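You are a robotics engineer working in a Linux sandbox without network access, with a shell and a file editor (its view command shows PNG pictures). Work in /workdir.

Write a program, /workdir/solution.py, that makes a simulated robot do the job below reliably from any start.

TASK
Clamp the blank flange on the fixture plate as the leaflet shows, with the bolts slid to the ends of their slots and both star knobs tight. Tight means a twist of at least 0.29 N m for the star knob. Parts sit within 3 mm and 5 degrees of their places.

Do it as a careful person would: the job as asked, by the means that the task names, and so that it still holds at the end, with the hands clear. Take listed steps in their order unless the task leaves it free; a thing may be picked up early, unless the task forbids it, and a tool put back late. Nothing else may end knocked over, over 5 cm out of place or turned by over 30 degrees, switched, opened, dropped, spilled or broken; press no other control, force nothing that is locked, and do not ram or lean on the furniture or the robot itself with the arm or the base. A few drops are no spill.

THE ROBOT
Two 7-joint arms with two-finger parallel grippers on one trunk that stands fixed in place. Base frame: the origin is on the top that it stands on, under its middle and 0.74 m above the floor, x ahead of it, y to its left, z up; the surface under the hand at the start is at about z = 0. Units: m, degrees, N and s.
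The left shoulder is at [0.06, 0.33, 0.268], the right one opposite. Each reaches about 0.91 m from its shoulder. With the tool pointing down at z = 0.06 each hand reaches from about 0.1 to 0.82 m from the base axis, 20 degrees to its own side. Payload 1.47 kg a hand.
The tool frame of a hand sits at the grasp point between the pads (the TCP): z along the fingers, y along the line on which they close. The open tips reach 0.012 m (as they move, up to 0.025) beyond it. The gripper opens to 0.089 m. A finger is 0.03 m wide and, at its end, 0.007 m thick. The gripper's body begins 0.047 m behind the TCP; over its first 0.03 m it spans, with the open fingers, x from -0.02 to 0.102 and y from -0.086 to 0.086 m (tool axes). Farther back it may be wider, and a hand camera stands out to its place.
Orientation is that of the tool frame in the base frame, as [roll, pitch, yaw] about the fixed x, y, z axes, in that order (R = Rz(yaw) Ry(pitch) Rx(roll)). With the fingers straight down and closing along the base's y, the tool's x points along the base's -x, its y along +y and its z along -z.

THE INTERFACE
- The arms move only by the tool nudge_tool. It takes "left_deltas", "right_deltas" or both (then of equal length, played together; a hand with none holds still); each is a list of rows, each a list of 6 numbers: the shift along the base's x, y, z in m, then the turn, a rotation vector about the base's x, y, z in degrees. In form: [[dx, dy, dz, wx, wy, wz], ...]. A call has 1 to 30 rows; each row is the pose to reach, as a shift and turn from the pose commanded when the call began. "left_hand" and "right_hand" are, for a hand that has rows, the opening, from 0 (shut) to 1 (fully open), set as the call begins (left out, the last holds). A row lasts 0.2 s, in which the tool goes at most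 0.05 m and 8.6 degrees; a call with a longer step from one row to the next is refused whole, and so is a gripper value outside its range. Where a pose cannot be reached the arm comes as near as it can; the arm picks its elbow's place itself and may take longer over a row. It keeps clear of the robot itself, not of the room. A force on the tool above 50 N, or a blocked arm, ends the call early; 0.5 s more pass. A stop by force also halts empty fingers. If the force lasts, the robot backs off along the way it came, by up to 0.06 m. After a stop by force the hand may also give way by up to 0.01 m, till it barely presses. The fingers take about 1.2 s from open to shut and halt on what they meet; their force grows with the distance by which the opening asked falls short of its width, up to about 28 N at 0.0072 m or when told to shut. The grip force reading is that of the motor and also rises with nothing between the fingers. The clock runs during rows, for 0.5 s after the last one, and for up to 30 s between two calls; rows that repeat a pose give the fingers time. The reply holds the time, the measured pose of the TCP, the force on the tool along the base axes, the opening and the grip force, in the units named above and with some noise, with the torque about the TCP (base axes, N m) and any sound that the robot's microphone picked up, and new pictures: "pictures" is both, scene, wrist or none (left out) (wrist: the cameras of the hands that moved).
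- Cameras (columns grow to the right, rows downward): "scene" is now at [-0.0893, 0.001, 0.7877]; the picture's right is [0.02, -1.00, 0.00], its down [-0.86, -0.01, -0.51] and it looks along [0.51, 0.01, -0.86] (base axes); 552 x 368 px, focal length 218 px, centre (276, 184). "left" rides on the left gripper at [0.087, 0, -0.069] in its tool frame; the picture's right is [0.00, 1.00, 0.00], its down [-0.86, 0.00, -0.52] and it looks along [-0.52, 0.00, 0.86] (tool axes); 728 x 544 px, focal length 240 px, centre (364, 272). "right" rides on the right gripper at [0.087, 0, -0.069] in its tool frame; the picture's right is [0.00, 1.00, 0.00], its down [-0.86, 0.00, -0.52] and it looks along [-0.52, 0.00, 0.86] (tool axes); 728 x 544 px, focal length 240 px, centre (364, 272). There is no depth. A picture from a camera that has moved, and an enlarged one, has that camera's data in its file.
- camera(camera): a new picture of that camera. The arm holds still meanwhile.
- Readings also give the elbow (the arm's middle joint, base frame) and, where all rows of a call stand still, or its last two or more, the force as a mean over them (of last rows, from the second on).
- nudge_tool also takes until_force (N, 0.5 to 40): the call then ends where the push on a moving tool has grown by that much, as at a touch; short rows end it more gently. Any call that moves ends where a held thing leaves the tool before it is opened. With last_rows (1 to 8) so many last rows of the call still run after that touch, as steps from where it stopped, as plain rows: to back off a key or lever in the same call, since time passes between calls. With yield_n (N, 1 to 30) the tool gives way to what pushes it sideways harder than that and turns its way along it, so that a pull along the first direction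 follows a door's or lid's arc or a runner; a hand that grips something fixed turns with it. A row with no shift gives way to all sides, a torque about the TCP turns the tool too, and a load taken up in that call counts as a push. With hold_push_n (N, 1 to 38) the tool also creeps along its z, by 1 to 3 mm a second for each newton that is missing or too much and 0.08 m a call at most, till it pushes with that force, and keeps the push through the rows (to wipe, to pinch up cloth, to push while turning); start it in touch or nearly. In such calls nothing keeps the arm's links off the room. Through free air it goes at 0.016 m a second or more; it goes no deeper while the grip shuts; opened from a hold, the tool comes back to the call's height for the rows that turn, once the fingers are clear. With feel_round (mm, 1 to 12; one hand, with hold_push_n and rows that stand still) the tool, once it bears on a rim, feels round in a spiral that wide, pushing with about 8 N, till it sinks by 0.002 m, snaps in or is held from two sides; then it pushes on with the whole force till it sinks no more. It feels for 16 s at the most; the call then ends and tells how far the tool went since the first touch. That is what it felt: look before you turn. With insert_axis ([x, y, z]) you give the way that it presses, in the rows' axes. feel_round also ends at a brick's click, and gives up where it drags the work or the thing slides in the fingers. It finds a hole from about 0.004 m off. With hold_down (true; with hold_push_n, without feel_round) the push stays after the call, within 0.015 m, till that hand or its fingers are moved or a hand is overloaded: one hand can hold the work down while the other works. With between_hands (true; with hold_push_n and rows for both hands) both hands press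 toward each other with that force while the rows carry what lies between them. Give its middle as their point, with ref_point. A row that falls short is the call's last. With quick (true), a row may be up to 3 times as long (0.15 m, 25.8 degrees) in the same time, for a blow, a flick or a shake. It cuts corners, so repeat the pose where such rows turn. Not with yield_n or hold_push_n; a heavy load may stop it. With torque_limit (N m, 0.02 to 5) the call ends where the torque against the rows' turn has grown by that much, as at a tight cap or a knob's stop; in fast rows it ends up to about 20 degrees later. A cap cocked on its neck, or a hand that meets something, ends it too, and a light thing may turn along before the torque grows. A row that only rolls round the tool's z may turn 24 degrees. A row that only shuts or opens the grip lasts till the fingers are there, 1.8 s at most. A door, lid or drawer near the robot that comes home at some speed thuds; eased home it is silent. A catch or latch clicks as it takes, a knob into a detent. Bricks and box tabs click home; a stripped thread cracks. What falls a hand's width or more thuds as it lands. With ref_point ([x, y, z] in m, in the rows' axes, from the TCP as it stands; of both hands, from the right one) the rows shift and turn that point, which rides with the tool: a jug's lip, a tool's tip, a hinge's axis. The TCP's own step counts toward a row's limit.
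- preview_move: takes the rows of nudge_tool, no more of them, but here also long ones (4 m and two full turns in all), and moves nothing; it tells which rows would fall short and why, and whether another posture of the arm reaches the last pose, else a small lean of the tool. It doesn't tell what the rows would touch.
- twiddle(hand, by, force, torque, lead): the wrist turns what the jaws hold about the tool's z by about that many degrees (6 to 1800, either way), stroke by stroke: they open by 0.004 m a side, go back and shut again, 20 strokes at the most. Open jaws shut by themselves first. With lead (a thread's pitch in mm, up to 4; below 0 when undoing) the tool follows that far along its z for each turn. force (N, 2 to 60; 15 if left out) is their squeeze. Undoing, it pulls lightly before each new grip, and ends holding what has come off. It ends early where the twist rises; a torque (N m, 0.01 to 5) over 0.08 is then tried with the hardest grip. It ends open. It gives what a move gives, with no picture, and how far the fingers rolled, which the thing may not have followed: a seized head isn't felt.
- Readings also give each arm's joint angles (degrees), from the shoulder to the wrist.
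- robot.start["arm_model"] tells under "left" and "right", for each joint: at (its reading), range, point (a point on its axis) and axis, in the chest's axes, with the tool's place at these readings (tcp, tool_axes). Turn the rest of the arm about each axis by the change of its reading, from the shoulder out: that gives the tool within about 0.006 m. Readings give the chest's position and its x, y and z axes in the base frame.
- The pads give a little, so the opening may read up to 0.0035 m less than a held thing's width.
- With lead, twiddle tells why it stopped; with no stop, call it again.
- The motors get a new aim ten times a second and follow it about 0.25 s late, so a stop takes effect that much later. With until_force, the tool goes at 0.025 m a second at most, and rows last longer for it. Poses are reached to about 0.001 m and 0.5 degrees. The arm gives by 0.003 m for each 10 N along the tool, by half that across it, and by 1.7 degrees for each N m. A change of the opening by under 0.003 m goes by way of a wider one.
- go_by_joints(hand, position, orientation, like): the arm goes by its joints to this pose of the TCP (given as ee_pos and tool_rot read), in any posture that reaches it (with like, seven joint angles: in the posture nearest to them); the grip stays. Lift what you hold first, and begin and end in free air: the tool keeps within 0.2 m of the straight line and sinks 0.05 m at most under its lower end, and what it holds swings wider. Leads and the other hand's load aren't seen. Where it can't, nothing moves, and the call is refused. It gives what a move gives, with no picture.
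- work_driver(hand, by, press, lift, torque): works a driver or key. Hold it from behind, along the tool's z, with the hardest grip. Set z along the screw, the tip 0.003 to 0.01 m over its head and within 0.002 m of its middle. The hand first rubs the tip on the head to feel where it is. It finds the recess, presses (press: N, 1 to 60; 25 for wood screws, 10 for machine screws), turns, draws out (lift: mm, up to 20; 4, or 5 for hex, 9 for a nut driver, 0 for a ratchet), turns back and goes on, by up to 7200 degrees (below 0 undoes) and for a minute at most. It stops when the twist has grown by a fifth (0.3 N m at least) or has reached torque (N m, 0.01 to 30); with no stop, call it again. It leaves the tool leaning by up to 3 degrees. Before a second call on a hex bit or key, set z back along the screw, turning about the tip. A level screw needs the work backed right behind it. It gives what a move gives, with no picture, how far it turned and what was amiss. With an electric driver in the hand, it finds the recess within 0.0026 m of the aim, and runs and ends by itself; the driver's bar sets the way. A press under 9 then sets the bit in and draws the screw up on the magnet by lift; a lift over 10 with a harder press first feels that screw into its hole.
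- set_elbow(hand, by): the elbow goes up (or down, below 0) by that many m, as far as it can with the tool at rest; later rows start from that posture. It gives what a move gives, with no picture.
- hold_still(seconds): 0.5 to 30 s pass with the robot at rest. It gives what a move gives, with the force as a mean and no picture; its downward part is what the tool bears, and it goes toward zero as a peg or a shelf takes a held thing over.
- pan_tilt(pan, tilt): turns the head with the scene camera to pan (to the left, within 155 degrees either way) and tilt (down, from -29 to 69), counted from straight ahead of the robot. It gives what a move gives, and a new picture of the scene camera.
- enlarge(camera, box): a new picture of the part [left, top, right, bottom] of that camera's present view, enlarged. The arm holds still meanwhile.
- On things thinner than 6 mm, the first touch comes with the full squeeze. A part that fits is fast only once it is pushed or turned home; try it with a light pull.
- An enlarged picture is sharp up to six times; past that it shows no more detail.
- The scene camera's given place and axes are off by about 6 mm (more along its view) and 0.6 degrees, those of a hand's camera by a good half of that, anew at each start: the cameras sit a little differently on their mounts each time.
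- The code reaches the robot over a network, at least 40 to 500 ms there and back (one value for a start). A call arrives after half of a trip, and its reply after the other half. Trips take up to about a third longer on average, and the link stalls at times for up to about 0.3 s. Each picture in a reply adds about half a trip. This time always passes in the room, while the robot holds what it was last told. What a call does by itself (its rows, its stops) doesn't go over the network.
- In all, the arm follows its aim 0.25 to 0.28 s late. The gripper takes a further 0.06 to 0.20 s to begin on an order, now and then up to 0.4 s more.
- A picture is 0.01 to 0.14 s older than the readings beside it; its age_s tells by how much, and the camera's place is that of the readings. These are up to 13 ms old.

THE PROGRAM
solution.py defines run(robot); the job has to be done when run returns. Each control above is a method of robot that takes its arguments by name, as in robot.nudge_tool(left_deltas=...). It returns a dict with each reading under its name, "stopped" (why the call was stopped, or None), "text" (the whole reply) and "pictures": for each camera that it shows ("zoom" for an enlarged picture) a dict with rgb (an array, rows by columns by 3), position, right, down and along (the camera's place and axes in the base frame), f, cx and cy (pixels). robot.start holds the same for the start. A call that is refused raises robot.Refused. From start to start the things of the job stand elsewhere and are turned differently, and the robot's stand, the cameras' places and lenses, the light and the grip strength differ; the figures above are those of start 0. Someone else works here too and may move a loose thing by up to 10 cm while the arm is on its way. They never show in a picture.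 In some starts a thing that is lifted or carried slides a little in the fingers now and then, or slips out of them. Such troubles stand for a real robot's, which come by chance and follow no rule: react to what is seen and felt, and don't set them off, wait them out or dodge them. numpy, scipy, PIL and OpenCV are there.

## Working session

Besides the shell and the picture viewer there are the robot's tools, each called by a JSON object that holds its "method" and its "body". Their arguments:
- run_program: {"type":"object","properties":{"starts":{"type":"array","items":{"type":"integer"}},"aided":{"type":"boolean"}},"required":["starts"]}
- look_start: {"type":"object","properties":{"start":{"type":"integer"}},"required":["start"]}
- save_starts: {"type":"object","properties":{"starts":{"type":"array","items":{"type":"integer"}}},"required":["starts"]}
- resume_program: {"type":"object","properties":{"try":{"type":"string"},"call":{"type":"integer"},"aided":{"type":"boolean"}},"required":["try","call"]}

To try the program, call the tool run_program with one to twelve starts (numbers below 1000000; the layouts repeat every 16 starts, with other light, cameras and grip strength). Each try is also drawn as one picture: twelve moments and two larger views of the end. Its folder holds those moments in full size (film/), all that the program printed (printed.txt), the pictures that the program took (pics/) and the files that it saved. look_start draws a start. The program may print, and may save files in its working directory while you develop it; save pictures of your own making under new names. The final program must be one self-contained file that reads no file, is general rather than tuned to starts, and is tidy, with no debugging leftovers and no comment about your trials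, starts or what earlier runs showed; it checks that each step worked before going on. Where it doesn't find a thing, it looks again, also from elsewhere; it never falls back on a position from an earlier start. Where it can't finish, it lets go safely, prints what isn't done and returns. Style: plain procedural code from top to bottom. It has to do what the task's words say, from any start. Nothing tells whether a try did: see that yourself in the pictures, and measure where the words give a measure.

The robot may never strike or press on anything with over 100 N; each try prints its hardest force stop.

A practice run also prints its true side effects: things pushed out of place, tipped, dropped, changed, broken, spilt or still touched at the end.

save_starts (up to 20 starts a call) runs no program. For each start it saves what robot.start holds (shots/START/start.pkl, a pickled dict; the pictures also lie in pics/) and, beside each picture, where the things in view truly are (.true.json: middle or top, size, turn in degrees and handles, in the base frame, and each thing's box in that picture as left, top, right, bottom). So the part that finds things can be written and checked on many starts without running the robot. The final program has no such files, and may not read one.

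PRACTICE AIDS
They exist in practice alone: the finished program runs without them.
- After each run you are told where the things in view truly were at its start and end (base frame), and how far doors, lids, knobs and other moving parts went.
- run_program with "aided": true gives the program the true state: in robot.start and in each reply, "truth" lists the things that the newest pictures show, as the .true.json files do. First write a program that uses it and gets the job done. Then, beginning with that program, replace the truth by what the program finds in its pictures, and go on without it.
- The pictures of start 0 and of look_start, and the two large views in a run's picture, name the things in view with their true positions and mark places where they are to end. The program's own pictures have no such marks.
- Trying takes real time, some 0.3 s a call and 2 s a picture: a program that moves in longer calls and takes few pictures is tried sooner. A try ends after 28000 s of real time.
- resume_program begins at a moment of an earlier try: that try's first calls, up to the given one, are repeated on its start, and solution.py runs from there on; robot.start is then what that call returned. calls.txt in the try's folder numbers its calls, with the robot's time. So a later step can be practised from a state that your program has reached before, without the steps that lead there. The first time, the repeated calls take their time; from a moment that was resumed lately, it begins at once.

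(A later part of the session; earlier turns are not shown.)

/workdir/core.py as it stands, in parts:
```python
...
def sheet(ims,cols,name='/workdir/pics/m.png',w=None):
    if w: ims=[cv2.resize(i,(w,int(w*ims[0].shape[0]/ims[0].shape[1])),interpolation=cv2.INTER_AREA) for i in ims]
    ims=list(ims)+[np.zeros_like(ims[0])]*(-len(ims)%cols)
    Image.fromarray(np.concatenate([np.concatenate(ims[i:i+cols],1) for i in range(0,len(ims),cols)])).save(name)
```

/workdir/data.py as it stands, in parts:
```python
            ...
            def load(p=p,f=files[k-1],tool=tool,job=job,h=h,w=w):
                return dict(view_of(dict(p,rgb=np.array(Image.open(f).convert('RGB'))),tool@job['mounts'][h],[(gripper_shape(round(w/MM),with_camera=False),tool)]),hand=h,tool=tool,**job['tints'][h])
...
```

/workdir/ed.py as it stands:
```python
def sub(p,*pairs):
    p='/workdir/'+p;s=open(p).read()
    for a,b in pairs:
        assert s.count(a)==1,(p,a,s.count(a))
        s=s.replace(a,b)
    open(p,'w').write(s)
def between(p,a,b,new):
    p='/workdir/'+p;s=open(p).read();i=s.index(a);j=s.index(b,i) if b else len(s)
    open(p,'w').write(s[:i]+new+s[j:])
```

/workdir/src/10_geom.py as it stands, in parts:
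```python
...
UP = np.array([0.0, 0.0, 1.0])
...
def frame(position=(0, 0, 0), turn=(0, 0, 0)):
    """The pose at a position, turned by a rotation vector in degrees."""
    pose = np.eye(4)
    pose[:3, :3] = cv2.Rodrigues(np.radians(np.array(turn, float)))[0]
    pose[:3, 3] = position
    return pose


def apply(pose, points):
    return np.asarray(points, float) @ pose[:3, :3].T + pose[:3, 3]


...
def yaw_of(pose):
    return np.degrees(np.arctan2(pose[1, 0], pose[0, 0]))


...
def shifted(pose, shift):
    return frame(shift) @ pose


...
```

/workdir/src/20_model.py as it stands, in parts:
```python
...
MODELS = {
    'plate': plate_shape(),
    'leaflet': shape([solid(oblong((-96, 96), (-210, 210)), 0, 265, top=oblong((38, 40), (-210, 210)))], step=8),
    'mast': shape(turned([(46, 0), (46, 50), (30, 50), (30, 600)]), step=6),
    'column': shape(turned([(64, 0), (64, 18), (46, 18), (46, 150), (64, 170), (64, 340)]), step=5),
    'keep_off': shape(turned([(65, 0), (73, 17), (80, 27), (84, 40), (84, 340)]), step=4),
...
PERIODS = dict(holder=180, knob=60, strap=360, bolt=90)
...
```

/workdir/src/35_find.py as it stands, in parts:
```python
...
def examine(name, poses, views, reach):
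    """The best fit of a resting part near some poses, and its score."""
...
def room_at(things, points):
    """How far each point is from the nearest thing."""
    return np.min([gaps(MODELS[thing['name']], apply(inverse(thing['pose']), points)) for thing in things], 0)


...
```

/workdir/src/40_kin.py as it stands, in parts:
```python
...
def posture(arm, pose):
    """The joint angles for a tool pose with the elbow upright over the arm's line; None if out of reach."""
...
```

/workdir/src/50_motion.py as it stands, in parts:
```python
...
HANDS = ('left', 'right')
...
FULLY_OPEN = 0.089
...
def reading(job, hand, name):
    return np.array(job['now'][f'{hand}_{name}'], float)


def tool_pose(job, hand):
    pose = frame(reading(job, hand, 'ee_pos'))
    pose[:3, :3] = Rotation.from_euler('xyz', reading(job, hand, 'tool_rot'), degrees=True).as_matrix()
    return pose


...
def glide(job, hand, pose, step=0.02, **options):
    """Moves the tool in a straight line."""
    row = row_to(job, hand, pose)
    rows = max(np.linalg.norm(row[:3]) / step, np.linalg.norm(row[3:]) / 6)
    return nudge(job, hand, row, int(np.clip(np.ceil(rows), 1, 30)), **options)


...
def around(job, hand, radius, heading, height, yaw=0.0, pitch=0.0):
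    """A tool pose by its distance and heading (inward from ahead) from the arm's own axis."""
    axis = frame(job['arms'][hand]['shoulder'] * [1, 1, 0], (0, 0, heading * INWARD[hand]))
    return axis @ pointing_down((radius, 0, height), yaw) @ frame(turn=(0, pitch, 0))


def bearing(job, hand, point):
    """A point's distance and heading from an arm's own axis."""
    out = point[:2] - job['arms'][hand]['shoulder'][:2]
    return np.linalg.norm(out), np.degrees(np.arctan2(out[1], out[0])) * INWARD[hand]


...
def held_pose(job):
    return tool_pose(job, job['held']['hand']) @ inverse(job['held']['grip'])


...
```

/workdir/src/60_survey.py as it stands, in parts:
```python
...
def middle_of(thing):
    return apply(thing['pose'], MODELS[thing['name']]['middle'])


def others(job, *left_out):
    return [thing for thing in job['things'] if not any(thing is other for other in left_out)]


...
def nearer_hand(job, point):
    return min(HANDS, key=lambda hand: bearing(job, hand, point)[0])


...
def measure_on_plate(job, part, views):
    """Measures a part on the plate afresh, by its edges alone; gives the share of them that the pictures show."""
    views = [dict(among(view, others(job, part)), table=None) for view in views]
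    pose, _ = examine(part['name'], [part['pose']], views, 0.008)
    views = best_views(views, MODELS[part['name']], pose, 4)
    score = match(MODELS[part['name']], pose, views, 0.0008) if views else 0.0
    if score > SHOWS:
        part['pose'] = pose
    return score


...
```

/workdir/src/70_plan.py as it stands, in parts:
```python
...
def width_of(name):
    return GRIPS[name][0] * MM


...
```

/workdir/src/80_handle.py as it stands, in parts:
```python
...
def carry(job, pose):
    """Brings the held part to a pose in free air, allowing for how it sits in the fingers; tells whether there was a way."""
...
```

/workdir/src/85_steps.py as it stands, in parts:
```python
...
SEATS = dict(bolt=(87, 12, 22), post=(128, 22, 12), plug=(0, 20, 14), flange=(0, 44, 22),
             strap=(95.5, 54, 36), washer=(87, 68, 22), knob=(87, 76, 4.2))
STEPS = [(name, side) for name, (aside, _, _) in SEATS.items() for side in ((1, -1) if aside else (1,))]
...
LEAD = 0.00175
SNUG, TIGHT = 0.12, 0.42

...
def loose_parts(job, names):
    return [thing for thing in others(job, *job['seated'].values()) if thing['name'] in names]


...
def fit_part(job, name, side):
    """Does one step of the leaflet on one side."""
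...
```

```bash
cd /workdir && sed -n '/===== post 1/,/===== plug/p' runs/026_start1010/debug.txt | cut -c1-200;  sed -n '/===== knob 1/,$p' runs/026_start1010/debug.txt | cut -c1-200 | head -70
```

```text
[128] ===== post 1 t 257.7
[128] plan_step left cost 4.5 relay None open 0.038 at [0.427  0.3056 0.    ] pitch 10 yaw -90
[135] confirm True 1.79 moved [-0.3  0.5  0. ] err [-0.3  0.1 -0.6] yaw -0.2 tilt 0.0/0
[139] take width 0.0238 z 0.0433 F [-1.   0.5  0.6]
[141] measure_hold change [-0.1 -0.1  0.5] [ 0.   0.1 -0. ] err [-0.6  0.4 -1.3] yaw -0.1 tilt 0.3/0
[145] measure_hold change [ 0.1 -0.   0.1] [ 0.   0.1 -0. ] err [ 0.4  0.7 -1.2] yaw 0.1 tilt 0.0/0
[148] push_to left [  0.   -0.4 -13.2] F [ 0.3  0.  -0.1] stop
[149]    stop nudge_tool {'hold_push_n': 7, 'feel_round': 4, 'insert_axis': [0, 0, -1]} stopped in row 3 (left hand): it sank and bears again, or is held from two sides; the commanded pose is now the 
[149] lower True off [-0.2  0.6 -0.2]
[152] measure_on_plate post score 0.91 [0.3397 0.2979 0.022 ] err [-0.3 -0.1 -0.6] yaw -0.0 tilt 0.0/0
[152] check_seat [-0.4  0.  -0. ]
[152] ===== post -1 t 329.9
[152] plan_step left cost 4.2 relay None open 0.038 at [0.1453 0.1757 0.    ] pitch 20 yaw 90
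[158] confirm False 0.01 moved [0. 0. 0.] err [-75.7 -46.3  -0.6] yaw 0.2 tilt 0.0/0
[158] take raises Trouble the post is not where it was
[158] try_step raises Trouble the post is not where it was
[166] detect post(0.222,0.222,0) 1.04
[166] find_again last [0.1453 0.1757 0.    ]
[166] plan_step left cost 3.5 relay None open 0.038 at [0.2215 0.2222 0.    ] pitch 10 yaw -45
[170] confirm True 1.48 moved [-0.4  0.9  0. ] err [ 0.1  1.1 -0.6] yaw 0.3 tilt 0.0/0
[174] take width 0.0239 z 0.0416 F [-0.3  0.3 -0.2]
[176] measure_hold change [ 0.  -0.   0.4] [0.  0.1 0. ] err [-0.3  0.5 -0.3] yaw -0.4 tilt 0.5/0
[180] measure_hold change [ 0. -0. -0.] [0.  0.1 0. ] err [-0.3  1.  -1.2] yaw -0.1 tilt 0.2/1
[183] push_to left [ -0.9   0.2 -14.7] F [-0.8  0.4 -0.7] stop
[184]    stop nudge_tool {'hold_push_n': 7, 'feel_round': 4, 'insert_axis': [0, 0, -1]} stopped in row 3 (left hand): it sank and bears again, or is held from two sides; the commanded pose is now the 
[184] lower True off [-0.6  0.6 -0.1]
[187] measure_on_plate post score 0.74 [0.3395 0.0423 0.022 ] err [-0.5  0.3 -0.6] yaw 0.4 tilt 0.0/0
[187] check_seat [-0.3  0.4  0. ]
[187] ===== plug 1 t 407.6
[323] ===== knob 1 t 663.2
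[323] plan_step left cost 0.9 relay None open 0.059 at [ 0.388  -0.0558  0.    ] pitch 0 yaw -30
[331] confirm True 1.19 moved [-0.9  0.1  0. ] err [-0.9  0.2 -0.4] yaw -0.0 tilt 0.0/0
[335] take width 0.0454 z 0.0378 F [-0.8  1.1  2.2]
[337] measure_hold change [-0.  -0.   0.9] [0.  0.1 0. ] err [-0.5  1.2 -0.2] yaw -0.1 tilt 0.2/0
[340] measure_hold change [ 0. -0. -0.] [-0.   0.   0.1] err [-0.1  0.8 -0.4] yaw -0.3 tilt 0.2/1
[343] push_to left [-0.3 -0.3 -4. ] F [-0.2 -0.5 -0.7] stop
[343] lower True off [-0.4  0.1  0.2]
[404]    stop nudge_tool {'torque_limit': 0.12} stopped in row 3 (left hand): the torque grew by the amount asked; the commanded pose is now the measured one []
[417] screw_tight z 0.0766 M [ 0.   -0.07  0.45]
[420] measure_on_plate knob score 0.31 [0.3397 0.2565 0.076 ] err [ 0.7 -0.5 -0.4] yaw -14.6 tilt 0.0/0
[425] measure_on_plate knob score 0.25 [0.3397 0.2565 0.076 ] err [ 0.7 -0.5 -0.4] yaw -14.6 tilt 0.0/0
[425] check_seat raises Trouble the knob is not where it was
[425] try_step raises Trouble the knob is not where it was
[432] detect nothing
[432] detect nothing
[432] find_again last [0.3397 0.2565 0.076 ]
[459] detect nothing
[459] detect nothing
[469] measure_on_plate knob score 0.67 [0.3397 0.2568 0.076 ] err [ 0.7 -0.2 -0.4] yaw 0.1 tilt 0.0/0
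[469] measure_on_plate knob score 0.18 [0.3396 0.2574 0.0858] err [0.6 0.4 9.4] yaw 10.0 tilt 0.0/0
[469] measure_on_plate knob score 0.29 [0.3386 0.2585 0.1192] err [-0.4  1.5 13.6] yaw -1.7 tilt 180.0/0
[469] measure_on_plate knob score 0.24 [0.3256 0.2679 0.0879] err [-3.7  3.1  4.7] yaw 1.4 tilt 58.0/0
[469] measure_on_plate knob score 0.24 [0.3255 0.2678 0.0879] err [-3.8  3.1  4.7] yaw 1.9 tilt 58.0/0
[469] measure_on_plate knob score 0.24 [0.3256 0.2683 0.0879] err [-3.9  3.4  4.7] yaw 0.3 tilt 58.0/0
[469] measure_on_plate knob score 0.21 [0.3472 0.2803 0.0799] err [ 3.7 11.8 -3.3] yaw -11.0 tilt 58.0/0
[469] measure_on_plate knob score 0.23 [0.3471 0.2806 0.0799] err [ 3.8 12.  -3.3] yaw -10.4 tilt 58.0/0
[469] measure_on_plate knob score 0.17 [0.3485 0.275  0.0879] err [4.9 6.6 4.7] yaw -12.1 tilt 58.0/0
[469] measure_on_plate knob score 0.14 [0.3525 0.1638 0.1052] err [ 13.5 -93.2  -0.4] yaw 23.5 tilt 180.0/0
[476] measure_on_plate knob score 0.85 [0.3392 0.2576 0.076 ] err [ 0.2  0.6 -0.4] yaw -0.4 tilt 0.0/0
[476] search_plate missing 0
[480] measure_on_plate knob score 0.84 [0.3394 0.2569 0.076 ] err [ 0.4 -0.1 -0.4] yaw -0.6 tilt 0.0/0
[480] confirm True 1.14 moved [ 0.2 -0.7  0. ] err [ 0.4 -0.1 -0.4] yaw -0.6 tilt 0.0/0
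[484] take width 0.0448 z 0.1138 F [-0.3 -0.7  0.3]
[484] take_in_place left cost 0.5
[486] screw_tight z 0.0762 M [0.03 0.05 0.59]
[489] measure_on_plate knob score 0.80 [0.3392 0.2572 0.076 ] err [ 0.2  0.2 -0.4] yaw -0.2 tilt 0.0/0
[489] check_seat [-0.8  0.3  0. ]
[489] ===== knob -1 t 1001.0
[489] plan_step right cost 10.7 relay True open 0.059 at [ 0.1957 -0.3294 -0.    ] pitch 30 yaw -0
[494] confirm True 0.86 moved [-0.6  0.7  0. ] err [ 0.   0.4 -0.4] yaw -0.2 tilt 0.0/0
[498] take width 0.0447 z 0.0355 F [-0.2 -1.  -0.2]
[500] measure_hold change [-0.  -0.1 -0.1] [-0.  -0.2 -0.1] err [0.4 0.  0.1] yaw 0.7 tilt 0.4/0
[504] measure_hold change [-0.  -0.1 -0.1] [-0.  -0.2 -0.1] err [ 0.7 -0.1 -0.7] yaw -0.1 tilt 0.3/0
[505] push_to left [-0.1 -0.5 -5.1] F [1.  0.3 1.3] stop
[507] plan_step right cost 0.4 relay None open 0.059 at [ 0.2598 -0.1101 -0.    ] pitch 0 yaw 90
[511] confirm True 1.25 moved [0.1 0.3 0. ] err [-0.1  0.2 -0.4] yaw 0.3 tilt 0.0/0
[515] take width 0.0448 z 0.0372 F [ 0.3  0.4 -0.2]
[517] measure_hold change [-0. -0. -0.] [0. 0. 0.] err [ 0.4 -0.7 -0.9] yaw 0.1 tilt 0.2/0
[520] measure_hold change [ 0.  0. -0.] [ 0.  -0.1  0. ] err [-0.3  0.5 -0.1] yaw -0.2 tilt 0.1/0
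[523] push_to left [-0.4  0.6 -2.8] F [-0.3 -0.5  0.1] stop
[523] lower True off [ 0.6  0.4 -0.1]
[569]    stop nudge_tool {'torque_limit': 0.12} stopped in row 6 (right hand): the torque grew by the amount asked; the commanded pose is now the measured one []
[581] screw_tight z 0.0768 M [-0.04 -0.09  0.44]
[584] measure_on_plate knob score 0.83 [0.34   0.0832 0.076 ] err [ 1.   0.2 -0.4] yaw -1.4 tilt 0.0/0
[584] check_seat [0.1 0.3 0. ]
[584] ===== knob 1 t 1175.2
[590] measure_on_plate knob score 0.83 [0.339  0.2567 0.076 ] err [ 0.  -0.3 -0.4] yaw -0.5 tilt 0.0/0
[590] confirm True 1.11 moved [-0.2 -0.4  0. ] err [ 0.  -0.3 -0.4] yaw -0.5 tilt 0.0/0
[594] take width 0.0446 z 0.1145 F [ 0.3 -0.1 -0.1]
[594] take_in_place left cost 0.9
[596] screw_tight z 0.0762 M [-0.04  0.01  0.71]
[599] measure_on_plate knob score 0.78 [0.339  0.2571 0.076 ] err [-0.   0.1 -0.4] yaw -0.2 tilt 0.0/0
[599] check_seat [-1.   0.3  0. ]
```

```bash
cd /workdir && cat > t41.py <<'E'
import pickle,numpy as np,sys
np.set_printoptions(precision=4,suppress=True,linewidth=200)
L=pickle.load(open(sys.argv[1]+'/log.pkl','rb'));h=sys.argv[4]
for i in range(int(sys.argv[2]),int(sys.argv[3])):
    n,kw,r=L[i]
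    if h+'_ee_pos' not in r: continue
    T=[t for t in r.get('truth') or [] if t['name']=='star knob']
    t=min(T,key=lambda t:np.linalg.norm(np.array(t['centre'])-r[h+'_ee_pos'])) if T else None
    print(i,n[:6],np.round(kw.get(h+'_deltas',[[0]*6])[-1][5]),kw.get(h+'_hand'),r[h+'_ee_pos'],r[h+'_tool_rot'][2],'w',r[h+'_gripper_width'],'F',r[h+'_contact_force'],'M',r[h+'_moment'][2],t and (t['centre'],t['yaw'],round((t['yaw']-r[h+'_tool_rot'][2]+30)%60-30)))
E
python3 t41.py runs/026_start1010 385 421 left
```

```text
385 nudge_ 0.0 0.6966292134831461 [0.3396, 0.2566, 0.1156] -132.1 w 0.0624 F [0.5, 0.7, 0.5] M 0.02 ([0.339, 0.257, 0.093], 2.0, 14)
386 nudge_ 180.0 None [0.3397, 0.2558, 0.1148] 48.5 w 0.0624 F [-0.5, -0.4, -0.1] M 0.03 ([0.339, 0.257, 0.093], 2.0, 14)
387 nudge_ -0.0 None [0.3408, 0.2569, 0.1157] 48.3 w 0.0624 F [1.1, -0.6, 0.3] M -0.03 ([0.339, 0.257, 0.093], 2.0, 14)
388 nudge_ 0.0 0.0 [0.3406, 0.2569, 0.1163] 48.3 w 0.0483 F [-0.2, -0.4, 0.1] M -0.02 ([0.34, 0.257, 0.093], 2.0, 14)
389 nudge_ -181.0 None [0.3399, 0.2574, 0.1155] -132.4 w 0.0483 F [-2.2, 0.8, 1.2] M 0.01 ([0.34, 0.258, 0.092], -179.0, 13)
390 nudge_ 0.0 0.6966292134831461 [0.3409, 0.257, 0.1149] -132.2 w 0.0623 F [0.6, 0.9, 0.0] M 0.02 ([0.339, 0.257, 0.092], -179.0, 13)
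391 nudge_ 180.0 None [0.34, 0.2572, 0.1156] 47.9 w 0.0623 F [-1.1, 0.4, -0.9] M -0.01 ([0.339, 0.257, 0.092], -179.0, 13)
392 nudge_ -0.0 None [0.3401, 0.2572, 0.115] 47.5 w 0.0623 F [-1.0, 0.1, -0.3] M 0.0 ([0.339, 0.257, 0.092], -179.0, 14)
393 nudge_ 0.0 0.0 [0.3401, 0.2573, 0.1151] 47.5 w 0.0483 F [0.6, 0.7, 0.2] M 0.01 ([0.34, 0.257, 0.092], -179.0, 14)
394 nudge_ -180.0 None [0.3402, 0.2567, 0.1146] -132.0 w 0.0483 F [-1.0, 0.3, -0.5] M -0.03 ([0.34, 0.257, 0.092], 2.0, 14)
395 nudge_ 0.0 0.6966292134831461 [0.3409, 0.2564, 0.1148] -132.0 w 0.0627 F [-0.8, -0.6, -0.3] M -0.02 ([0.339, 0.257, 0.091], 2.0, 14)
396 nudge_ 180.0 None [0.341, 0.2568, 0.1143] 48.3 w 0.0627 F [0.1, -0.4, -1.0] M -0.01 ([0.339, 0.257, 0.091], 2.0, 14)
397 nudge_ -0.0 None [0.3396, 0.2566, 0.1145] 48.0 w 0.0627 F [0.2, -0.6, -0.4] M 0.03 ([0.339, 0.257, 0.091], 2.0, 14)
398 nudge_ 0.0 0.0 [0.3396, 0.2567, 0.1146] 48.0 w 0.0484 F [0.6, 0.2, 0.1] M 0.03 ([0.34, 0.257, 0.091], 2.0, 14)
399 nudge_ -180.0 None [0.3396, 0.257, 0.1143] -131.9 w 0.0484 F [0.2, 0.7, 0.1] M -0.01 ([0.339, 0.257, 0.091], -178.0, 14)
400 nudge_ 0.0 0.6966292134831461 [0.3396, 0.2571, 0.1142] -131.8 w 0.0624 F [-0.4, -0.3, 0.3] M -0.03 ([0.339, 0.257, 0.091], -178.0, 14)
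401 nudge_ 180.0 None [0.3398, 0.2567, 0.1128] 48.4 w 0.0624 F [0.2, 0.2, -0.9] M 0.01 ([0.339, 0.257, 0.091], -178.0, 14)
402 nudge_ 0.0 None [0.3405, 0.257, 0.1141] 48.0 w 0.0624 F [0.4, -0.1, 0.5] M -0.02 ([0.339, 0.257, 0.091], -178.0, 14)
403 nudge_ 0.0 0.0 [0.34, 0.2573, 0.1142] 48.1 w 0.0485 F [-1.0, 0.5, 0.3] M -0.01 ([0.34, 0.257, 0.091], -178.0, 14)
404 nudge_ -181.0 None [0.34, 0.2573, 0.1141] 9.2 w 0.0485 F [0.1, 0.7, -0.6] M -0.11 ([0.339, 0.257, 0.091], 144.0, 15)
405 nudge_ -5.0 None [0.3401, 0.2573, 0.1141] 5.1 w 0.0485 F [0.0, -1.2, 0.3] M 0.21 ([0.34, 0.257, 0.091], 139.0, 14)
406 nudge_ -5.0 None [0.34, 0.2573, 0.1141] 0.1 w 0.0485 F [1.0, -0.4, -0.4] M 0.17 ([0.339, 0.257, 0.091], 134.0, 14)
407 nudge_ -5.0 None [0.34, 0.2574, 0.1141] -4.9 w 0.0485 F [-0.3, -3.0, 0.9] M 0.21 ([0.339, 0.257, 0.091], 129.0, 14)
408 nudge_ -5.0 None [0.34, 0.2573, 0.1141] -10.1 w 0.0485 F [-0.2, -2.9, -0.4] M 0.22 ([0.339, 0.257, 0.091], 124.0, 14)
409 nudge_ -5.0 None [0.34, 0.2573, 0.1141] -15.1 w 0.0485 F [-1.8, -4.6, 0.1] M 0.21 ([0.339, 0.257, 0.091], 119.0, 14)
410 nudge_ -5.0 None [0.34, 0.2571, 0.114] -20.1 w 0.0485 F [1.2, 0.4, -0.6] M 0.17 ([0.339, 0.257, 0.091], 114.0, 14)
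411 nudge_ -5.0 None [0.34, 0.2571, 0.114] -24.9 w 0.0485 F [-0.5, -4.4, 0.6] M 0.32 ([0.339, 0.257, 0.091], 109.0, 14)
412 nudge_ -5.0 None [0.34, 0.2571, 0.114] -29.7 w 0.0485 F [1.4, -5.4, -0.2] M 0.33 ([0.339, 0.257, 0.091], 105.0, 15)
413 nudge_ -5.0 None [0.3399, 0.2569, 0.1139] -34.5 w 0.0485 F [-0.4, -4.8, 0.0] M 0.35 ([0.339, 0.257, 0.091], 100.0, 14)
414 nudge_ -5.0 None [0.3399, 0.2568, 0.1139] -39.4 w 0.0485 F [0.8, -5.7, -1.3] M 0.38 ([0.339, 0.257, 0.091], 95.0, 14)
415 nudge_ -5.0 None [0.3399, 0.2568, 0.1139] -44.4 w 0.0485 F [1.0, -5.3, 0.4] M 0.39 ([0.339, 0.257, 0.091], 90.0, 14)
416 nudge_ -5.0 None [0.3398, 0.2567, 0.1139] -49.4 w 0.0485 F [0.1, -5.2, 0.1] M 0.46 ([0.339, 0.257, 0.091], 85.0, 14)
417 nudge_ -5.0 None [0.3398, 0.2567, 0.1139] -54.6 w 0.0485 F [0.5, -5.4, -0.3] M 0.45 ([0.339, 0.257, 0.091], 80.0, 15)
418 nudge_ 0.0 0.6651685393258427 [0.3398, 0.2568, 0.1127] -55.2 w 0.0596 F [0.4, 0.1, 0.1] M -0.01 ([0.339, 0.257, 0.091], 80.0, 15)
419 nudge_ 0.0 None [0.3392, 0.2577, 0.1655] -55.2 w 0.0596 F [-0.3, 0.0, 0.2] M 0.02 ([0.339, 0.257, 0.091], 80.0, 15)
```

```bash
cd /workdir && cat > e.py <<'E'
from ed import *
sub('src/60_survey.py',("""    pose, _ = examine(part['name'], [part['pose']], views, 0.008)
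    views = best_views""","""    yaws = range(0, PERIODS['knob'], 10) if part['name'] == 'knob' else (0,)
    pose, _ = examine(part['name'], [part['pose'] @ frame(turn=UP * yaw) for yaw in yaws], views, 0.008)
    views = best_views"""))
sub('src/85_steps.py',("SNUG, TIGHT = 0.12, 0.42","SNUG, TIGHT = 0.12, 0.46"))
E
python3 e.py; cat core.py data.py t36.py; head -50 lay.py; for f in t2[0-9].py t3[01].py; do echo "--- $f"; head -4 $f | cut -c1-160; done
```

```text
import glob,json,pickle,time,sys
from PIL import Image
for _f in sorted(glob.glob('/workdir/src/*.py')): exec(compile(open(_f).read(),_f,'exec'))
np.set_printoptions(precision=4,suppress=True,linewidth=170)
def picpose(p):
    T=frame(p['position']);U,_,V=np.linalg.svd(np.c_[p['right'],p['down'],p['along']]);T[:3,:3]=U@V;return T
def rgb_of(v): return np.clip(v['image']**2,0,255).astype(np.uint8)
def overlay(v,items,scale=1,im=None):
    im=cv2.resize(rgb_of(v),None,fx=scale,fy=scale,interpolation=cv2.INTER_CUBIC) if im is None else im
    for m,pose,*c in items:
        e=unhidden(m,pose,v,facing_edges(m,pose,v))
        for u in (project(v,apply(pose,e[:,:3]))+0.5)*scale-0.5: cv2.circle(im,(int(round(u[0])),int(round(u[1]))),1 if scale*v['f']>600 else 0,c[0] if c else (0,255,0),-1)
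    return im
def wire(v,body,pose,im,scale=1,col=(255,255,0)):
    C=body['corners'].reshape(-1,8,3)
    for c in C:
        for a,b in [(i,(i+1)%4) for i in range(4)]+[(4+i,4+(i+1)%4) for i in range(4)]+[(i,i+4) for i in range(4)]:
            P=apply(pose,np.linspace(c[a],c[b],20));P=P[apply(inverse(v['pose']),P)[:,2]>0.01]
            if len(P)>1: cv2.polylines(im,[(project(v,P)*scale).clip(-5000,5000).astype(np.int32)],False,col,1)
    return im
def sheet(ims,cols,name='/workdir/pics/m.png',w=None):
    if w: ims=[cv2.resize(i,(w,int(w*ims[0].shape[0]/ims[0].shape[1])),interpolation=cv2.INTER_AREA) for i in ims]
    ims=list(ims)+[np.zeros_like(ims[0])]*(-len(ims)%cols)
    Image.fromarray(np.concatenate([np.concatenate(ims[i:i+cols],1) for i in range(0,len(ims),cols)])).save(name)
from core import *
def run_views(d):
    """views (nominal mounts), scene view and truth from a dev run folder"""
    log=pickle.load(open(d+'/log.pkl','rb'));files=sorted(f for f in glob.glob(d+'/pics/*.png') if not f.split('/')[-1].startswith('000'))
    now={};views=[];truth={};scene=None;k=0
    for n,(name,kw,r) in enumerate(log):
        now.update(r)
        for t in r.get('truth') or []: truth.setdefault((t['name'],tuple(np.round(t['centre'],2))),t)
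        if name=='start':start=r;continue
        for cam,p in (r.get('pictures') or {}).items():
            p=dict(p,rgb=np.array(Image.open(files[k]).convert('RGB')));k+=1
            if cam=='scene': scene=scene_view(p);continue
            h=kw.get('camera',cam);job=dict(now=now);tool=tool_pose(job,h)
            v=dict(view_of(p,tool@MOUNT,[(gripper_shape(round(opening_of(job,h)/MM),with_camera=False),tool)]),hand=h,tool=tool,call=n,truth=r.get('truth'),file=files[k-1])
            views.append(v)
    return dict(views=views,scene=scene,truth=list(truth.values()),start=start,log=log)
RUNS=sorted(glob.glob('/workdir/runs/01[56]_start*'),key=lambda d:int(d.split('start')[1]))
NAMES={'centring plug':'plug','blank flange':'flange','heel post':'post','slot bolt':'bolt','clamp strap':'strap','thick washer':'washer','star knob':'knob','pin holder':'holder'}
def true_things(truth):
    out=[]
    for t in truth:
        if t['name'] in NAMES:
            n=NAMES[t['name']];out.append(dict(name=n,pose=frame((*t['centre'][:2],0),(0,0,t['yaw']+{'strap':180,'holder':90}.get(n,0)))))
    return out
def printed_poses(d):
    out=[]
    for l in open(d+'/printed.txt').read().split('\n')[:2]:
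        txt=l.replace('[',' ').replace(']',' ').split();out.append(frame([float(x) for x in txt[1:4]],(0,0,float(txt[4]))))
    return out
def calibrated(d):
    D=run_views(d);P,M,leaf=pickle.load(open('/workdir/cal16.pkl','rb'))[d]
    for v in D['views']: v['pose']=v['tool']@M[v['hand']]
    arms={h:arm_model(D['start'],h) for h in HANDS}
    D['fixed']=[dict(name='mast',pose=frame())]+[dict(name='column',pose=frame(a['shoulder']*[1,1,0])) for a in arms.values()]+[dict(name='plate',pose=P),dict(name='leaflet',pose=leaf)]
    D['true']=true_things(D['truth']);D['plate']=P;D['arms']=arms;D['mounts']=M
    return D
def zooms(d):
    """all enlarged hand views of a full dev run, with calibrated mounts; each with the nearest true part to the picture's middle"""
    log=pickle.load(open(d+'/log.pkl','rb'));snaps=pickle.load(open(d+'/snap.pkl','rb'))
    files=sorted(f for f in glob.glob(d+'/pics/*.png') if not f.split('/')[-1].startswith('000'))
    now={};k=0;out=[]
    for n,(name,kw,r) in enumerate(log):
        now.update(r)
        if name=='start':continue
        for cam,p in (r.get('pictures') or {}).items():
            k+=1
            if cam!='zoom' or n<=snaps[0][0]:continue
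            sn=[s for s in snaps if s[0]<n][-1];job=pickle.loads(sn[2]);job['now']=now
            h=kw['camera'];tool=tool_pose(job,h);w=opening_of(job,h)
            def load(p=p,f=files[k-1],tool=tool,job=job,h=h,w=w):
                return dict(view_of(dict(p,rgb=np.array(Image.open(f).convert('RGB'))),tool@job['mounts'][h],[(gripper_shape(round(w/MM),with_camera=False),tool)]),hand=h,tool=tool,**job['tints'][h])
            part=sn[1][0];T=[t for t in r.get('truth') or [] if NAMES.get(t['name'])==part]
            if not T:continue
            t=min(T,key=lambda t:np.linalg.norm(t['centre']-tool[:3,3]))
            if np.linalg.norm(t['centre']-tool[:3,3])>0.15:continue
            pose=frame(t['centre'],(0,0,t['yaw']+180*(part=='strap')))@frame(-MODELS[part]['middle'])
            kind='held' if w<width_of(part)+0.004 else 'seat' if pose[2,3]>0.006 else 'rest'
            things=[x for x in job['things'] if x['name']!=part or any(x is y for y in job['seated'].values())]
            out.append(dict(run=d,call=n,name=part,side=sn[1][1],kind=kind,pose=pose,tilt=t['tilt'],load=load,tool=tool,things=things,job=job,file=files[k-1]))
    return out
def job_at(d,call):
    log=pickle.load(open(d+'/log.pkl','rb'));snaps=pickle.load(open(d+'/snap.pkl','rb'))
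    sn=[s for s in snaps if s[0]<=call][-1];job=pickle.loads(sn[2]);now={}
    for name,kw,r in log[:call+1]: now.update(r)
    job['now']=now;return job,sn[1]
# random topples from the true starting places: how often is there a plan for the fallen part itself?
from data import *
rng=np.random.default_rng(int(sys.argv[1]));runs=sorted(glob.glob('runs/022_*')+glob.glob('runs/023_*'))
for k in range(14):
    d=runs[rng.integers(len(runs))];name=('bolt','post')[k%2]
    snaps=pickle.load(open(d+'/snap.pkl','rb'));S=[s for s in snaps if s[1]==(name,1)]
    if not S: continue
    job,_=job_at(d,S[0][0]);P=loose_parts(job,[name]);p=P[rng.integers(len(P))]
    for _ in range(50):
        yaw=rng.uniform(0,360);pose=frame(p['pose'][:3,3],UP*yaw)@frame((0.045 if name=='bolt' else 0.02,rng.normal()*(0.005 if name=='bolt' else 0.04),0))@resting_poses(name,True)[0]
        if room_at(others(job,p),apply(pose,MODELS[name]['skin'][:,:3])).min()>0:break
    job['things']=[t for t in job['things'] if t['name']!=name]+[dict(name=name,pose=pose)];t=time.time()
    gap=room_at(job['things'][:-1],apply(pose,MODELS[name]['skin'][:,:3])).min();m=apply(pose,MODELS[name]['middle'])
    try:
        r=plan_step(job,name,1);s=f"{r['part']['name']} {r['hand']} cost {r['cost']:.1f} relay {r.get('relay')} open {r['opening']:.3f} pitch {180-lean_of(r['grip']):.0f} tilt {(r['part']['pose']@r['grip'])[2,1]:.2f} target lean {lean_of(r['target']):.0f}"
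    except Stuck as e: s=str(e)
    print(d[5:],name,m[:2].round(3),'r %.2f'%bearing(job,nearer_hand(job,m),m)[0],'gap %.3f'%gap,s,round(time.time()-t),'s',flush=True)
import json,numpy as np
def layout(k):
    th={}
    for c in ('scene','left','right'):
        for t in json.load(open(f'shots/{k}/pics/000_{c}.true.json'))['things']:
            th[(t['name'],tuple(t['centre']))]=t
    return list(th.values())
if __name__=='__main__':
  out=[]
  for k in range(16):
    for t in layout(k):
        x,y,_=t['centre']
        if t['name'] in('leaflet','pin holder'):continue
        r=np.hypot(x-.06,abs(y)-.33);a=np.degrees(np.arctan2(.33-abs(y),x-.06))
        if r<0.22: out.append((round(r,3),round(a),k,t['name'],x,y))
        if np.hypot(x+0.02,y)<0.17: print('mast',k,t['name'],x,y)
  for o in sorted(out):print(o)
--- t20.py
from data import *
import resource
rss=lambda:resource.getrusage(resource.RUSAGE_SELF).ru_maxrss//1024
print('base',rss())
--- t21.py
from data import *
Z=[z for d in ['runs/018_start269','runs/017_start0'] for z in zooms(d) if z['kind']=='held']
ims=[]
for z in Z:
--- t22.py
from data import *
Z=[z for d in ['runs/018_start269','runs/018_start257','runs/018_start271','runs/017_start0'] for z in zooms(d) if z['kind']!='held']
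for z in Z:
    v=among(z['load'](),z['things']);m=MODELS[z['name']];o=np.zeros((1,3))
--- t23.py
from data import *
Z=[z for d in ['runs/018_start269','runs/018_start257','runs/018_start271','runs/017_start0'] for z in zooms(d) if z['kind']=='seat' and z['name']=='bolt']
ims=[]
for z in Z:
--- t24.py
from data import *
import sys
runs=sys.argv[1:] or ['runs/018_start269','runs/018_start257','runs/018_start271','runs/017_start0']
Z=[z for d in runs for z in zooms(d) if z['kind']=='held' and z['tilt']<=1]
--- t25.py
from data import *
job=pickle.loads(pickle.load(open('runs/019_start259/snap.pkl','rb'))[-1][2]);hand='right'
R={0:[.197,.197,.176,.177,.197,.177,.207],15:[.113,.113,.128,.142,.126,.128,.177],30:[.091,.106,.115,.121,.115,.107,.134],45:[.09,.108,.118,.122,.117,.109,.096]
cloud=obstacles(job['body']);body=gripper_shape(42)
--- t26.py
from data import *
Z=[z for d in ['runs/019_start270','runs/019_start261','runs/019_start260'] for z in zooms(d) if z['kind']=='seat' and z['name']=='bolt']
ims=[]
for z in Z[:3]:
--- t27.py
from data import *
job,a=job_at('runs/019_start261',91);plan=plan_step(job,*a);j2,_=job_at('runs/019_start261',101);job['now']=j2['now']
hand=plan['hand'];job['held']=dict(part=plan['part'],hand=hand,grip=plan['grip'])
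pose=shifted(plan['target'],UP*(plan['entry']+0.008))@plan['grip']
--- t28.py
from data import *
def fix(job):
    job['keep_off']=obstacles([dict(t,name='keep_off') for t in job['things'] if t['name']=='column'])
    return job
--- t29.py
from data import *
rows=[]
for d in sorted(glob.glob('runs/019_*')+glob.glob('runs/022_*')+glob.glob('runs/017_*')):
    if not os.path.exists(d+'/log.pkl') if (os:=__import__('os')) else 0: continue
--- t30.py
from data import *
job,_=job_at('runs/023_start274',70)
print(job['now']['left_joint angles'],job['now']['left_ee_pos'],job['now']['left_tool_rot'],job['arms']['left']['limits'].T)
here=tool_pose(job,'left');job['held']=None
--- t31.py
from data import *
ims=[]
for d in ('runs/022_start259','runs/022_start271','runs/022_start269'):
    for z in zooms(d):
```

```bash
cd /workdir && cat > t42.py <<'E'
from data import *
import matplotlib
E
cat > t42.py <<'E'
from data import *
runs=sorted(glob.glob('runs/025_*')+glob.glob('runs/026_*'),key=lambda d:int(d.split('start')[1])%16)
im=np.full((1000,1500,3),255,np.uint8);im2=im.copy()
col=dict(bolt=(0,0,0),post=(128,128,128),plug=(200,150,0),flange=(0,150,150),strap=(120,0,160),washer=(0,160,0),knob=(255,0,0),holder=(0,0,255),plate=(90,90,90),leaflet=(200,120,60),mast=(0,0,0),column=(0,0,0))
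for d in runs:
    S=pickle.load(open(d+'/snap.pkl','rb'));job=pickle.loads(S[0][2]);P=job['plate']['pose']
    out=[]
    for t in job['things']:
        m=middle_of(t);c=apply(t['pose'],MODELS[t['name']]['corners'])[:,:2]
        for I,off in((im,0*P[:2,3]),(im2,P[:2,3]-(0.34,0))):
            q=c-off;u=np.c_[750-q[:,1]*850,850-q[:,0]*1000*0.85].astype(np.int32)
            if I is im2 and t['name'] in('mast','column'):continue
            cv2.polylines(I,[cv2.convexHull(u)],True,col[t['name']],1)
        if t['name'] in SEATS:
            pts=apply(t['pose'],MODELS[t['name']]['skin'][:,:3])
            g={o['name']:room_at([o],pts).min() for o in others(job,t)}
            k=min(g,key=g.get);out.append((round(g[k]*1000),t['name'],k))
    print(int(d.split('start')[1])%16,P[:2,3].round(2),(job['leaflet']['pose'][:2,3]-P[:2,3]).round(3),round(yaw_of(job['leaflet']['pose'])),sorted(out)[:4])
sheet([im,im2],1,w=1100)
E
OMP_NUM_THREADS=1 python3 t42.py
```

```text
0 [0.34 0.07] [ 0.267 -0.002] -5 [(1, 'washer', 'plate'), (31, 'post', 'holder'), (35, 'post', 'plate'), (39, 'knob', 'knob')]
1 [0.29 0.07] [0.268 0.04 ] 4 [(13, 'plug', 'plate'), (29, 'post', 'plate'), (33, 'strap', 'mast'), (34, 'bolt', 'plate')]
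2 [0.34 0.17] [0.254 0.02 ] -2 [(0, 'post', 'plate'), (23, 'bolt', 'washer'), (29, 'knob', 'plate'), (31, 'strap', 'washer')]
3 [ 0.34 -0.03] [ 0.209 -0.056] 3 [(15, 'flange', 'plate'), (16, 'washer', 'column'), (28, 'post', 'holder'), (38, 'knob', 'plate')]
4 [0.34 0.17] [ 0.275 -0.005] -2 [(32, 'bolt', 'bolt'), (32, 'bolt', 'strap'), (32, 'strap', 'bolt'), (35, 'knob', 'knob')]
5 [0.34 0.07] [0.265 0.007] -1 [(14, 'post', 'plate'), (23, 'post', 'holder'), (42, 'bolt', 'plate'), (46, 'washer', 'strap')]
6 [0.34 0.07] [ 0.262 -0.026] -1 [(1, 'bolt', 'plate'), (3, 'strap', 'plate'), (26, 'washer', 'plate'), (34, 'flange', 'plug')]
7 [ 0.34 -0.23] [ 0.263 -0.102] -6 [(18, 'bolt', 'plate'), (44, 'knob', 'strap'), (55, 'washer', 'plate'), (56, 'bolt', 'plate')]
8 [0.34 0.12] [ 0.256 -0.038] -5 [(1, 'bolt', 'plate'), (18, 'washer', 'plate'), (19, 'post', 'plate'), (28, 'washer', 'strap')]
9 [0.34 0.07] [0.279 0.043] 1 [(8, 'washer', 'plate'), (15, 'post', 'plug'), (23, 'strap', 'plate'), (40, 'washer', 'column')]
10 [ 0.34 -0.23] [0.251 0.058] 5 [(1, 'flange', 'plate'), (2, 'post', 'plate'), (33, 'washer', 'plate'), (49, 'bolt', 'plate')]
11 [ 0.34 -0.03] [ 0.254 -0.045] 5 [(10, 'post', 'plate'), (14, 'washer', 'plate'), (16, 'knob', 'plate'), (22, 'post', 'plug')]
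12 [ 0.34 -0.03] [ 0.227 -0.103] -15 [(4, 'strap', 'plate'), (17, 'bolt', 'plate'), (22, 'post', 'plate'), (25, 'knob', 'plate')]
13 [0.34 0.07] [ 0.251 -0.012] -6 [(15, 'plug', 'plate'), (15, 'post', 'plate'), (27, 'strap', 'plate'), (29, 'washer', 'column')]
14 [0.34 0.07] [ 0.261 -0.062] 0 [(18, 'bolt', 'column'), (29, 'washer', 'plate'), (30, 'strap', 'plug'), (33, 'post', 'flange')]
15 [ 0.34 -0.03] [ 0.233 -0.066] -4 [(18, 'post', 'holder'), (26, 'washer', 'bolt'), (34, 'strap', 'column'), (36, 'knob', 'plate')]
```

View /workdir/pics/m.png

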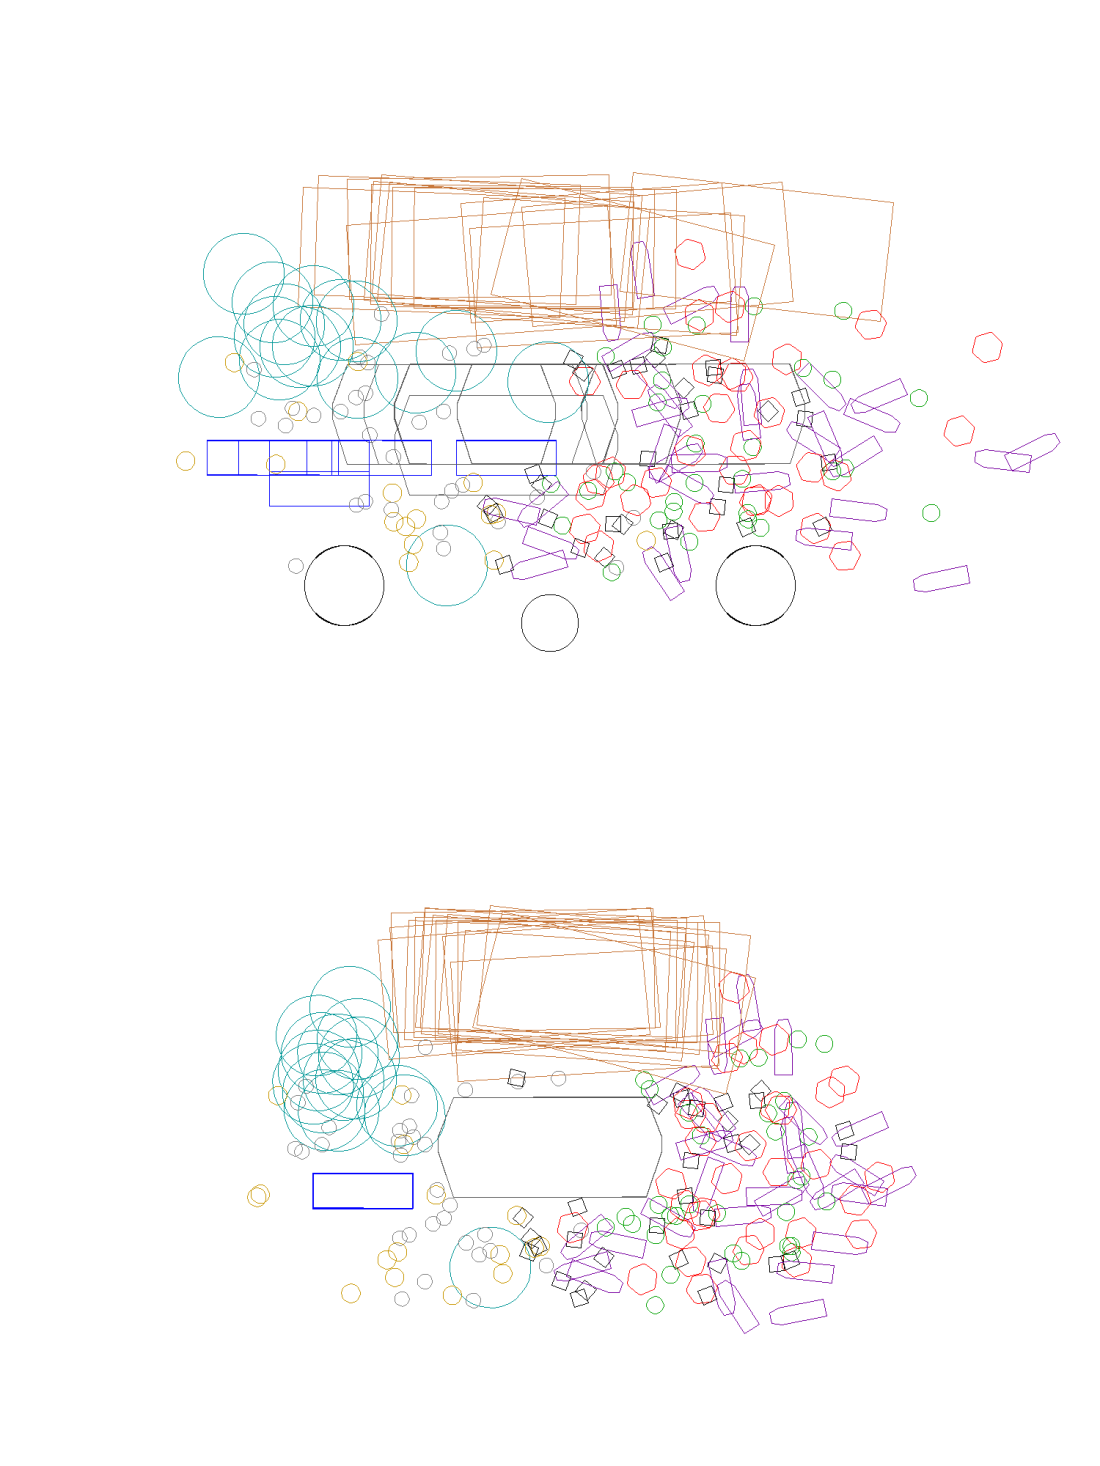

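```bash
cd /workdir && cat > t43.py <<'E'
# whole planning on made-up layouts with a kinematic stand-in for the robot
from core import *
runs=sorted(glob.glob('runs/025_*')+glob.glob('runs/026_*'))
SN=[pickle.load(open(d+'/snap.pkl','rb'))[0][2] for d in runs]
JOBS=[pickle.loads(s) for s in SN]
START=pickle.load(open(runs[0]+'/log.pkl','rb'))[0][2]
POOL={n:[(t['pose'][:2,3]-j['plate']['pose'][:2,3]) for j in JOBS for t in j['things'] if t['name']==n] for n in SEATS}
class Fake:
    class Refused(Exception): pass
    def __init__(s,job): s.job=job;s.want=0
    def put(s,h,pose,ang):
        return {h+'_ee_pos':pose[:3,3],h+'_tool_rot':Rotation.from_matrix(pose[:3,:3]).as_euler('xyz',degrees=True),h+'_joint angles':ang,'stopped':None}
    def go_by_joints(s,hand,position,orientation,like):
        p=frame(position);p[:3,:3]=Rotation.from_euler('xyz',orientation,degrees=True).as_matrix();return s.put(hand,p,np.array(like))
    def preview_move(s,**k): return dict(text='')
    def nudge_tool(s,**k):
        h='left' if 'left_deltas' in k else 'right';r=np.array(k[h+'_deltas'][-1]);p=tool_pose(s.job,h)
        q=frame(turn=r[3:])@p;q[:3,3]=p[:3,3]+r[:3];a=posture(s.job['arms'][h],q)
        out=s.put(h,q,reading(s.job,h,'joint angles') if a is None else a)
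        if h+'_hand' in k: out[h+'_gripper_width']=k[h+'_hand']*FULLY_OPEN or s.want
        return out
def confirm(job,hand,part): job['robot'].want=width_of(part['name']);return True
def measure_hold(job): return 0
def feel_down(*a): pass
def push_to(job,pose,force=4): glide(job,job['held']['hand'],shifted(pose,UP*0.005)@job['held']['grip'])
def lower(job,target,entry):
    if not carry(job,shifted(target,UP*(entry+0.008))): return False
    glide(job,job['held']['hand'],target@job['held']['grip']);return True
def slide_home(job,seat): glide(job,job['held']['hand'],shifted(tool_pose(job,job['held']['hand']),(seat-held_pose(job))[:3,3]))
screw_tight=slide_home
def check_seat(*a): pass
_ps=plan_step;NOTE=[]
def plan_step(job,name,side):
    r=_ps(job,name,side)
    if r.get('relay') or r['cost']>9: NOTE.append(f"{r['part']['name']}{'R' if r.get('relay') else ''}{r['cost']:.0f}")
    return r
def layout(seed):
    rng=np.random.default_rng(seed);job=pickle.loads(SN[rng.integers(len(SN))]);P=job['plate']['pose'][:2,3]
    job['things']=[t for t in job['things'] if t['name'] not in SEATS]
    for n in ('flange','plug','post','post','strap','strap','bolt','bolt','knob','knob','washer','washer'):
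        while True:
            xy=P+POOL[n][rng.integers(len(POOL[n]))]+rng.normal(0,0.035,2);pose=frame((*xy,0),UP*rng.uniform(0,360))
            pts=apply(pose,MODELS[n]['skin'][:,:3])
            if xy[0]<0.06 or xy[0]>0.6 or bearing(job,nearer_hand(job,pose[:3,3]),pose[:3,3])[0]>0.62: continue
            if all(room_at([o],pts).min()>dict(plate=0.001,column=0.009,mast=0.03,leaflet=0.01).get(o['name'],0.015) for o in job['things']): break
        job['things'].append(dict(name=n,pose=pose))
    job['robot']=Fake(job);job['now']=dict(START);job['parked']=set(HANDS)
    for h in HANDS:
        p=around(job,h,0.4,-75,0.33);job['now'].update(job['robot'].put(h,p,posture(job['arms'][h],p)))
    return job
if __name__=='__main__':
  for seed in (map(int,sys.argv[1].split(',')) if ',' in sys.argv[1] else range(int(sys.argv[1]),int(sys.argv[2]))):
    job=layout(seed);t=time.time();NOTE.clear();res='ok'
    try:
        for name,side in STEPS: fit_part(job,name,side)
    except Stuck as e:
        res=f'STUCK {e} '
        for p in loose_parts(job,[name]):
            pts=apply(p['pose'],MODELS[name]['skin'][:,:3]);g=sorted((round(room_at([o],pts).min()*1000),o['name']) for o in others(job,p))[:3]
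            res+=f"\n      {p['pose'][:2,3].round(3)} yaw {yaw_of(p['pose']):.0f} r {bearing(job,nearer_hand(job,p['pose'][:3,3]),p['pose'][:3,3])[0]:.3f} {g}"
    print(seed,job['plate']['pose'][:2,3].round(2),round(time.time()-t),'s',NOTE,res,flush=True)
E
(OMP_NUM_THREADS=1 timeout 560 python3 t43.py 0 100 > a.txt 2>&1 &) ; OMP_NUM_THREADS=1 timeout 560 python3 t43.py 100 200 > b.txt 2>&1; cat a.txt b.txt
```

```text
Traceback (most recent call last):
  File "/workdir/t43.py", line 55, in <module>
    for name,side in STEPS: fit_part(job,name,side)
                            ~~~~~~~~^^^^^^^^^^^^^^^
  File "/workdir/src/85_steps.py", line 212, in fit_part
    part = try_step(job, name, side)
  File "/workdir/src/85_steps.py", line 195, in try_step
    bring(job, plan)
    ~~~~~^^^^^^^^^^^
  File "/workdir/src/85_steps.py", line 148, in bring
    take(job, plan)
    ~~~~^^^^^^^^^^^
  File "/workdir/src/80_handle.py", line 40, in take
    if not confirm(job, hand, part):
           ~~~~~~~^^^^^^^^^^^^^^^^^
  File "/workdir/src/80_handle.py", line 14, in confirm
    view = among(hand_view(job, hand, middle[:3, 3], MODELS[name]['radius'] + 0.025), others(job, part))
                 ~~~~~~~~~^^^^^^^^^^^^^^^^^^^^^^^^^^^^^^^^^^^^^^^^^^^^^^^^^^^^^^^^^^
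  File "/workdir/src/60_survey.py", line 8, in hand_view
    pose, lens = tool @ job['mounts'][hand], job['robot'].start['pictures'][hand]
                                             ^^^^^^^^^^^^^^^^^^
AttributeError: 'Fake' object has no attribute 'start'
```

```bash
cd /workdir && sed -i 's/^from core import \*/exec(open("core.py").read())/' t43.py && (OMP_NUM_THREADS=1 timeout 560 python3 t43.py 0 100 > a.txt 2>&1 &) ; OMP_NUM_THREADS=1 timeout 560 python3 t43.py 100 200 > b.txt 2>&1; cat a.txt b.txt | cut -c1-220
```

```text
0 [ 0.34 -0.23] 112 s ['knobR6', 'washerR16', 'knobR10'] ok
1 [ 0.34 -0.03] 69 s [] ok
the bolt does not go into its place; trying again
the bolt does not go into its place; trying again
the bolt does not go into its place; trying again
the bolt does not go into its place; trying again
the bolt does not go into its place; trying again
the bolt does not go into its place; trying again
the bolt does not go into its place; trying again
the bolt does not go into its place; trying again
the bolt does not go into its place; trying again
the bolt does not go into its place; trying again
the bolt does not go into its place; trying again
2 [ 0.34 -0.23] 276 s ['washerR13', 'knobR9'] ok
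 hand, middle[:3, 3], MODELS[name]['radius'] + 0.025), others(job, part))
                 ~~~~~~~~~^^^^^^^^^^^^^^^^^^^^^^^^^^^^^^^^^^^^^^^^^^^^^^^^^^^^^^^^^^
  File "/workdir/src/60_survey.py", line 8, in hand_view
    pose, lens = tool @ job['mounts'][hand], job['robot'].start['pictures'][hand]
                                             ^^^^^^^^^^^^^^^^^^
AttributeError: 'Fake' object has no attribute 'start'
100 [0.34 0.07] 203 s ['plug9', 'washerR13', 'knobR10'] ok
the bolt does not go into its place; trying again
the bolt does not go into its place; trying again
101 [ 0.34 -0.23] 114 s ['knobR13'] ok
102 [ 0.34 -0.03] 80 s ['knobR6', 'washerR13', 'washerR13'] ok
103 [0.34 0.07] 96 s ['strap9'] ok
```

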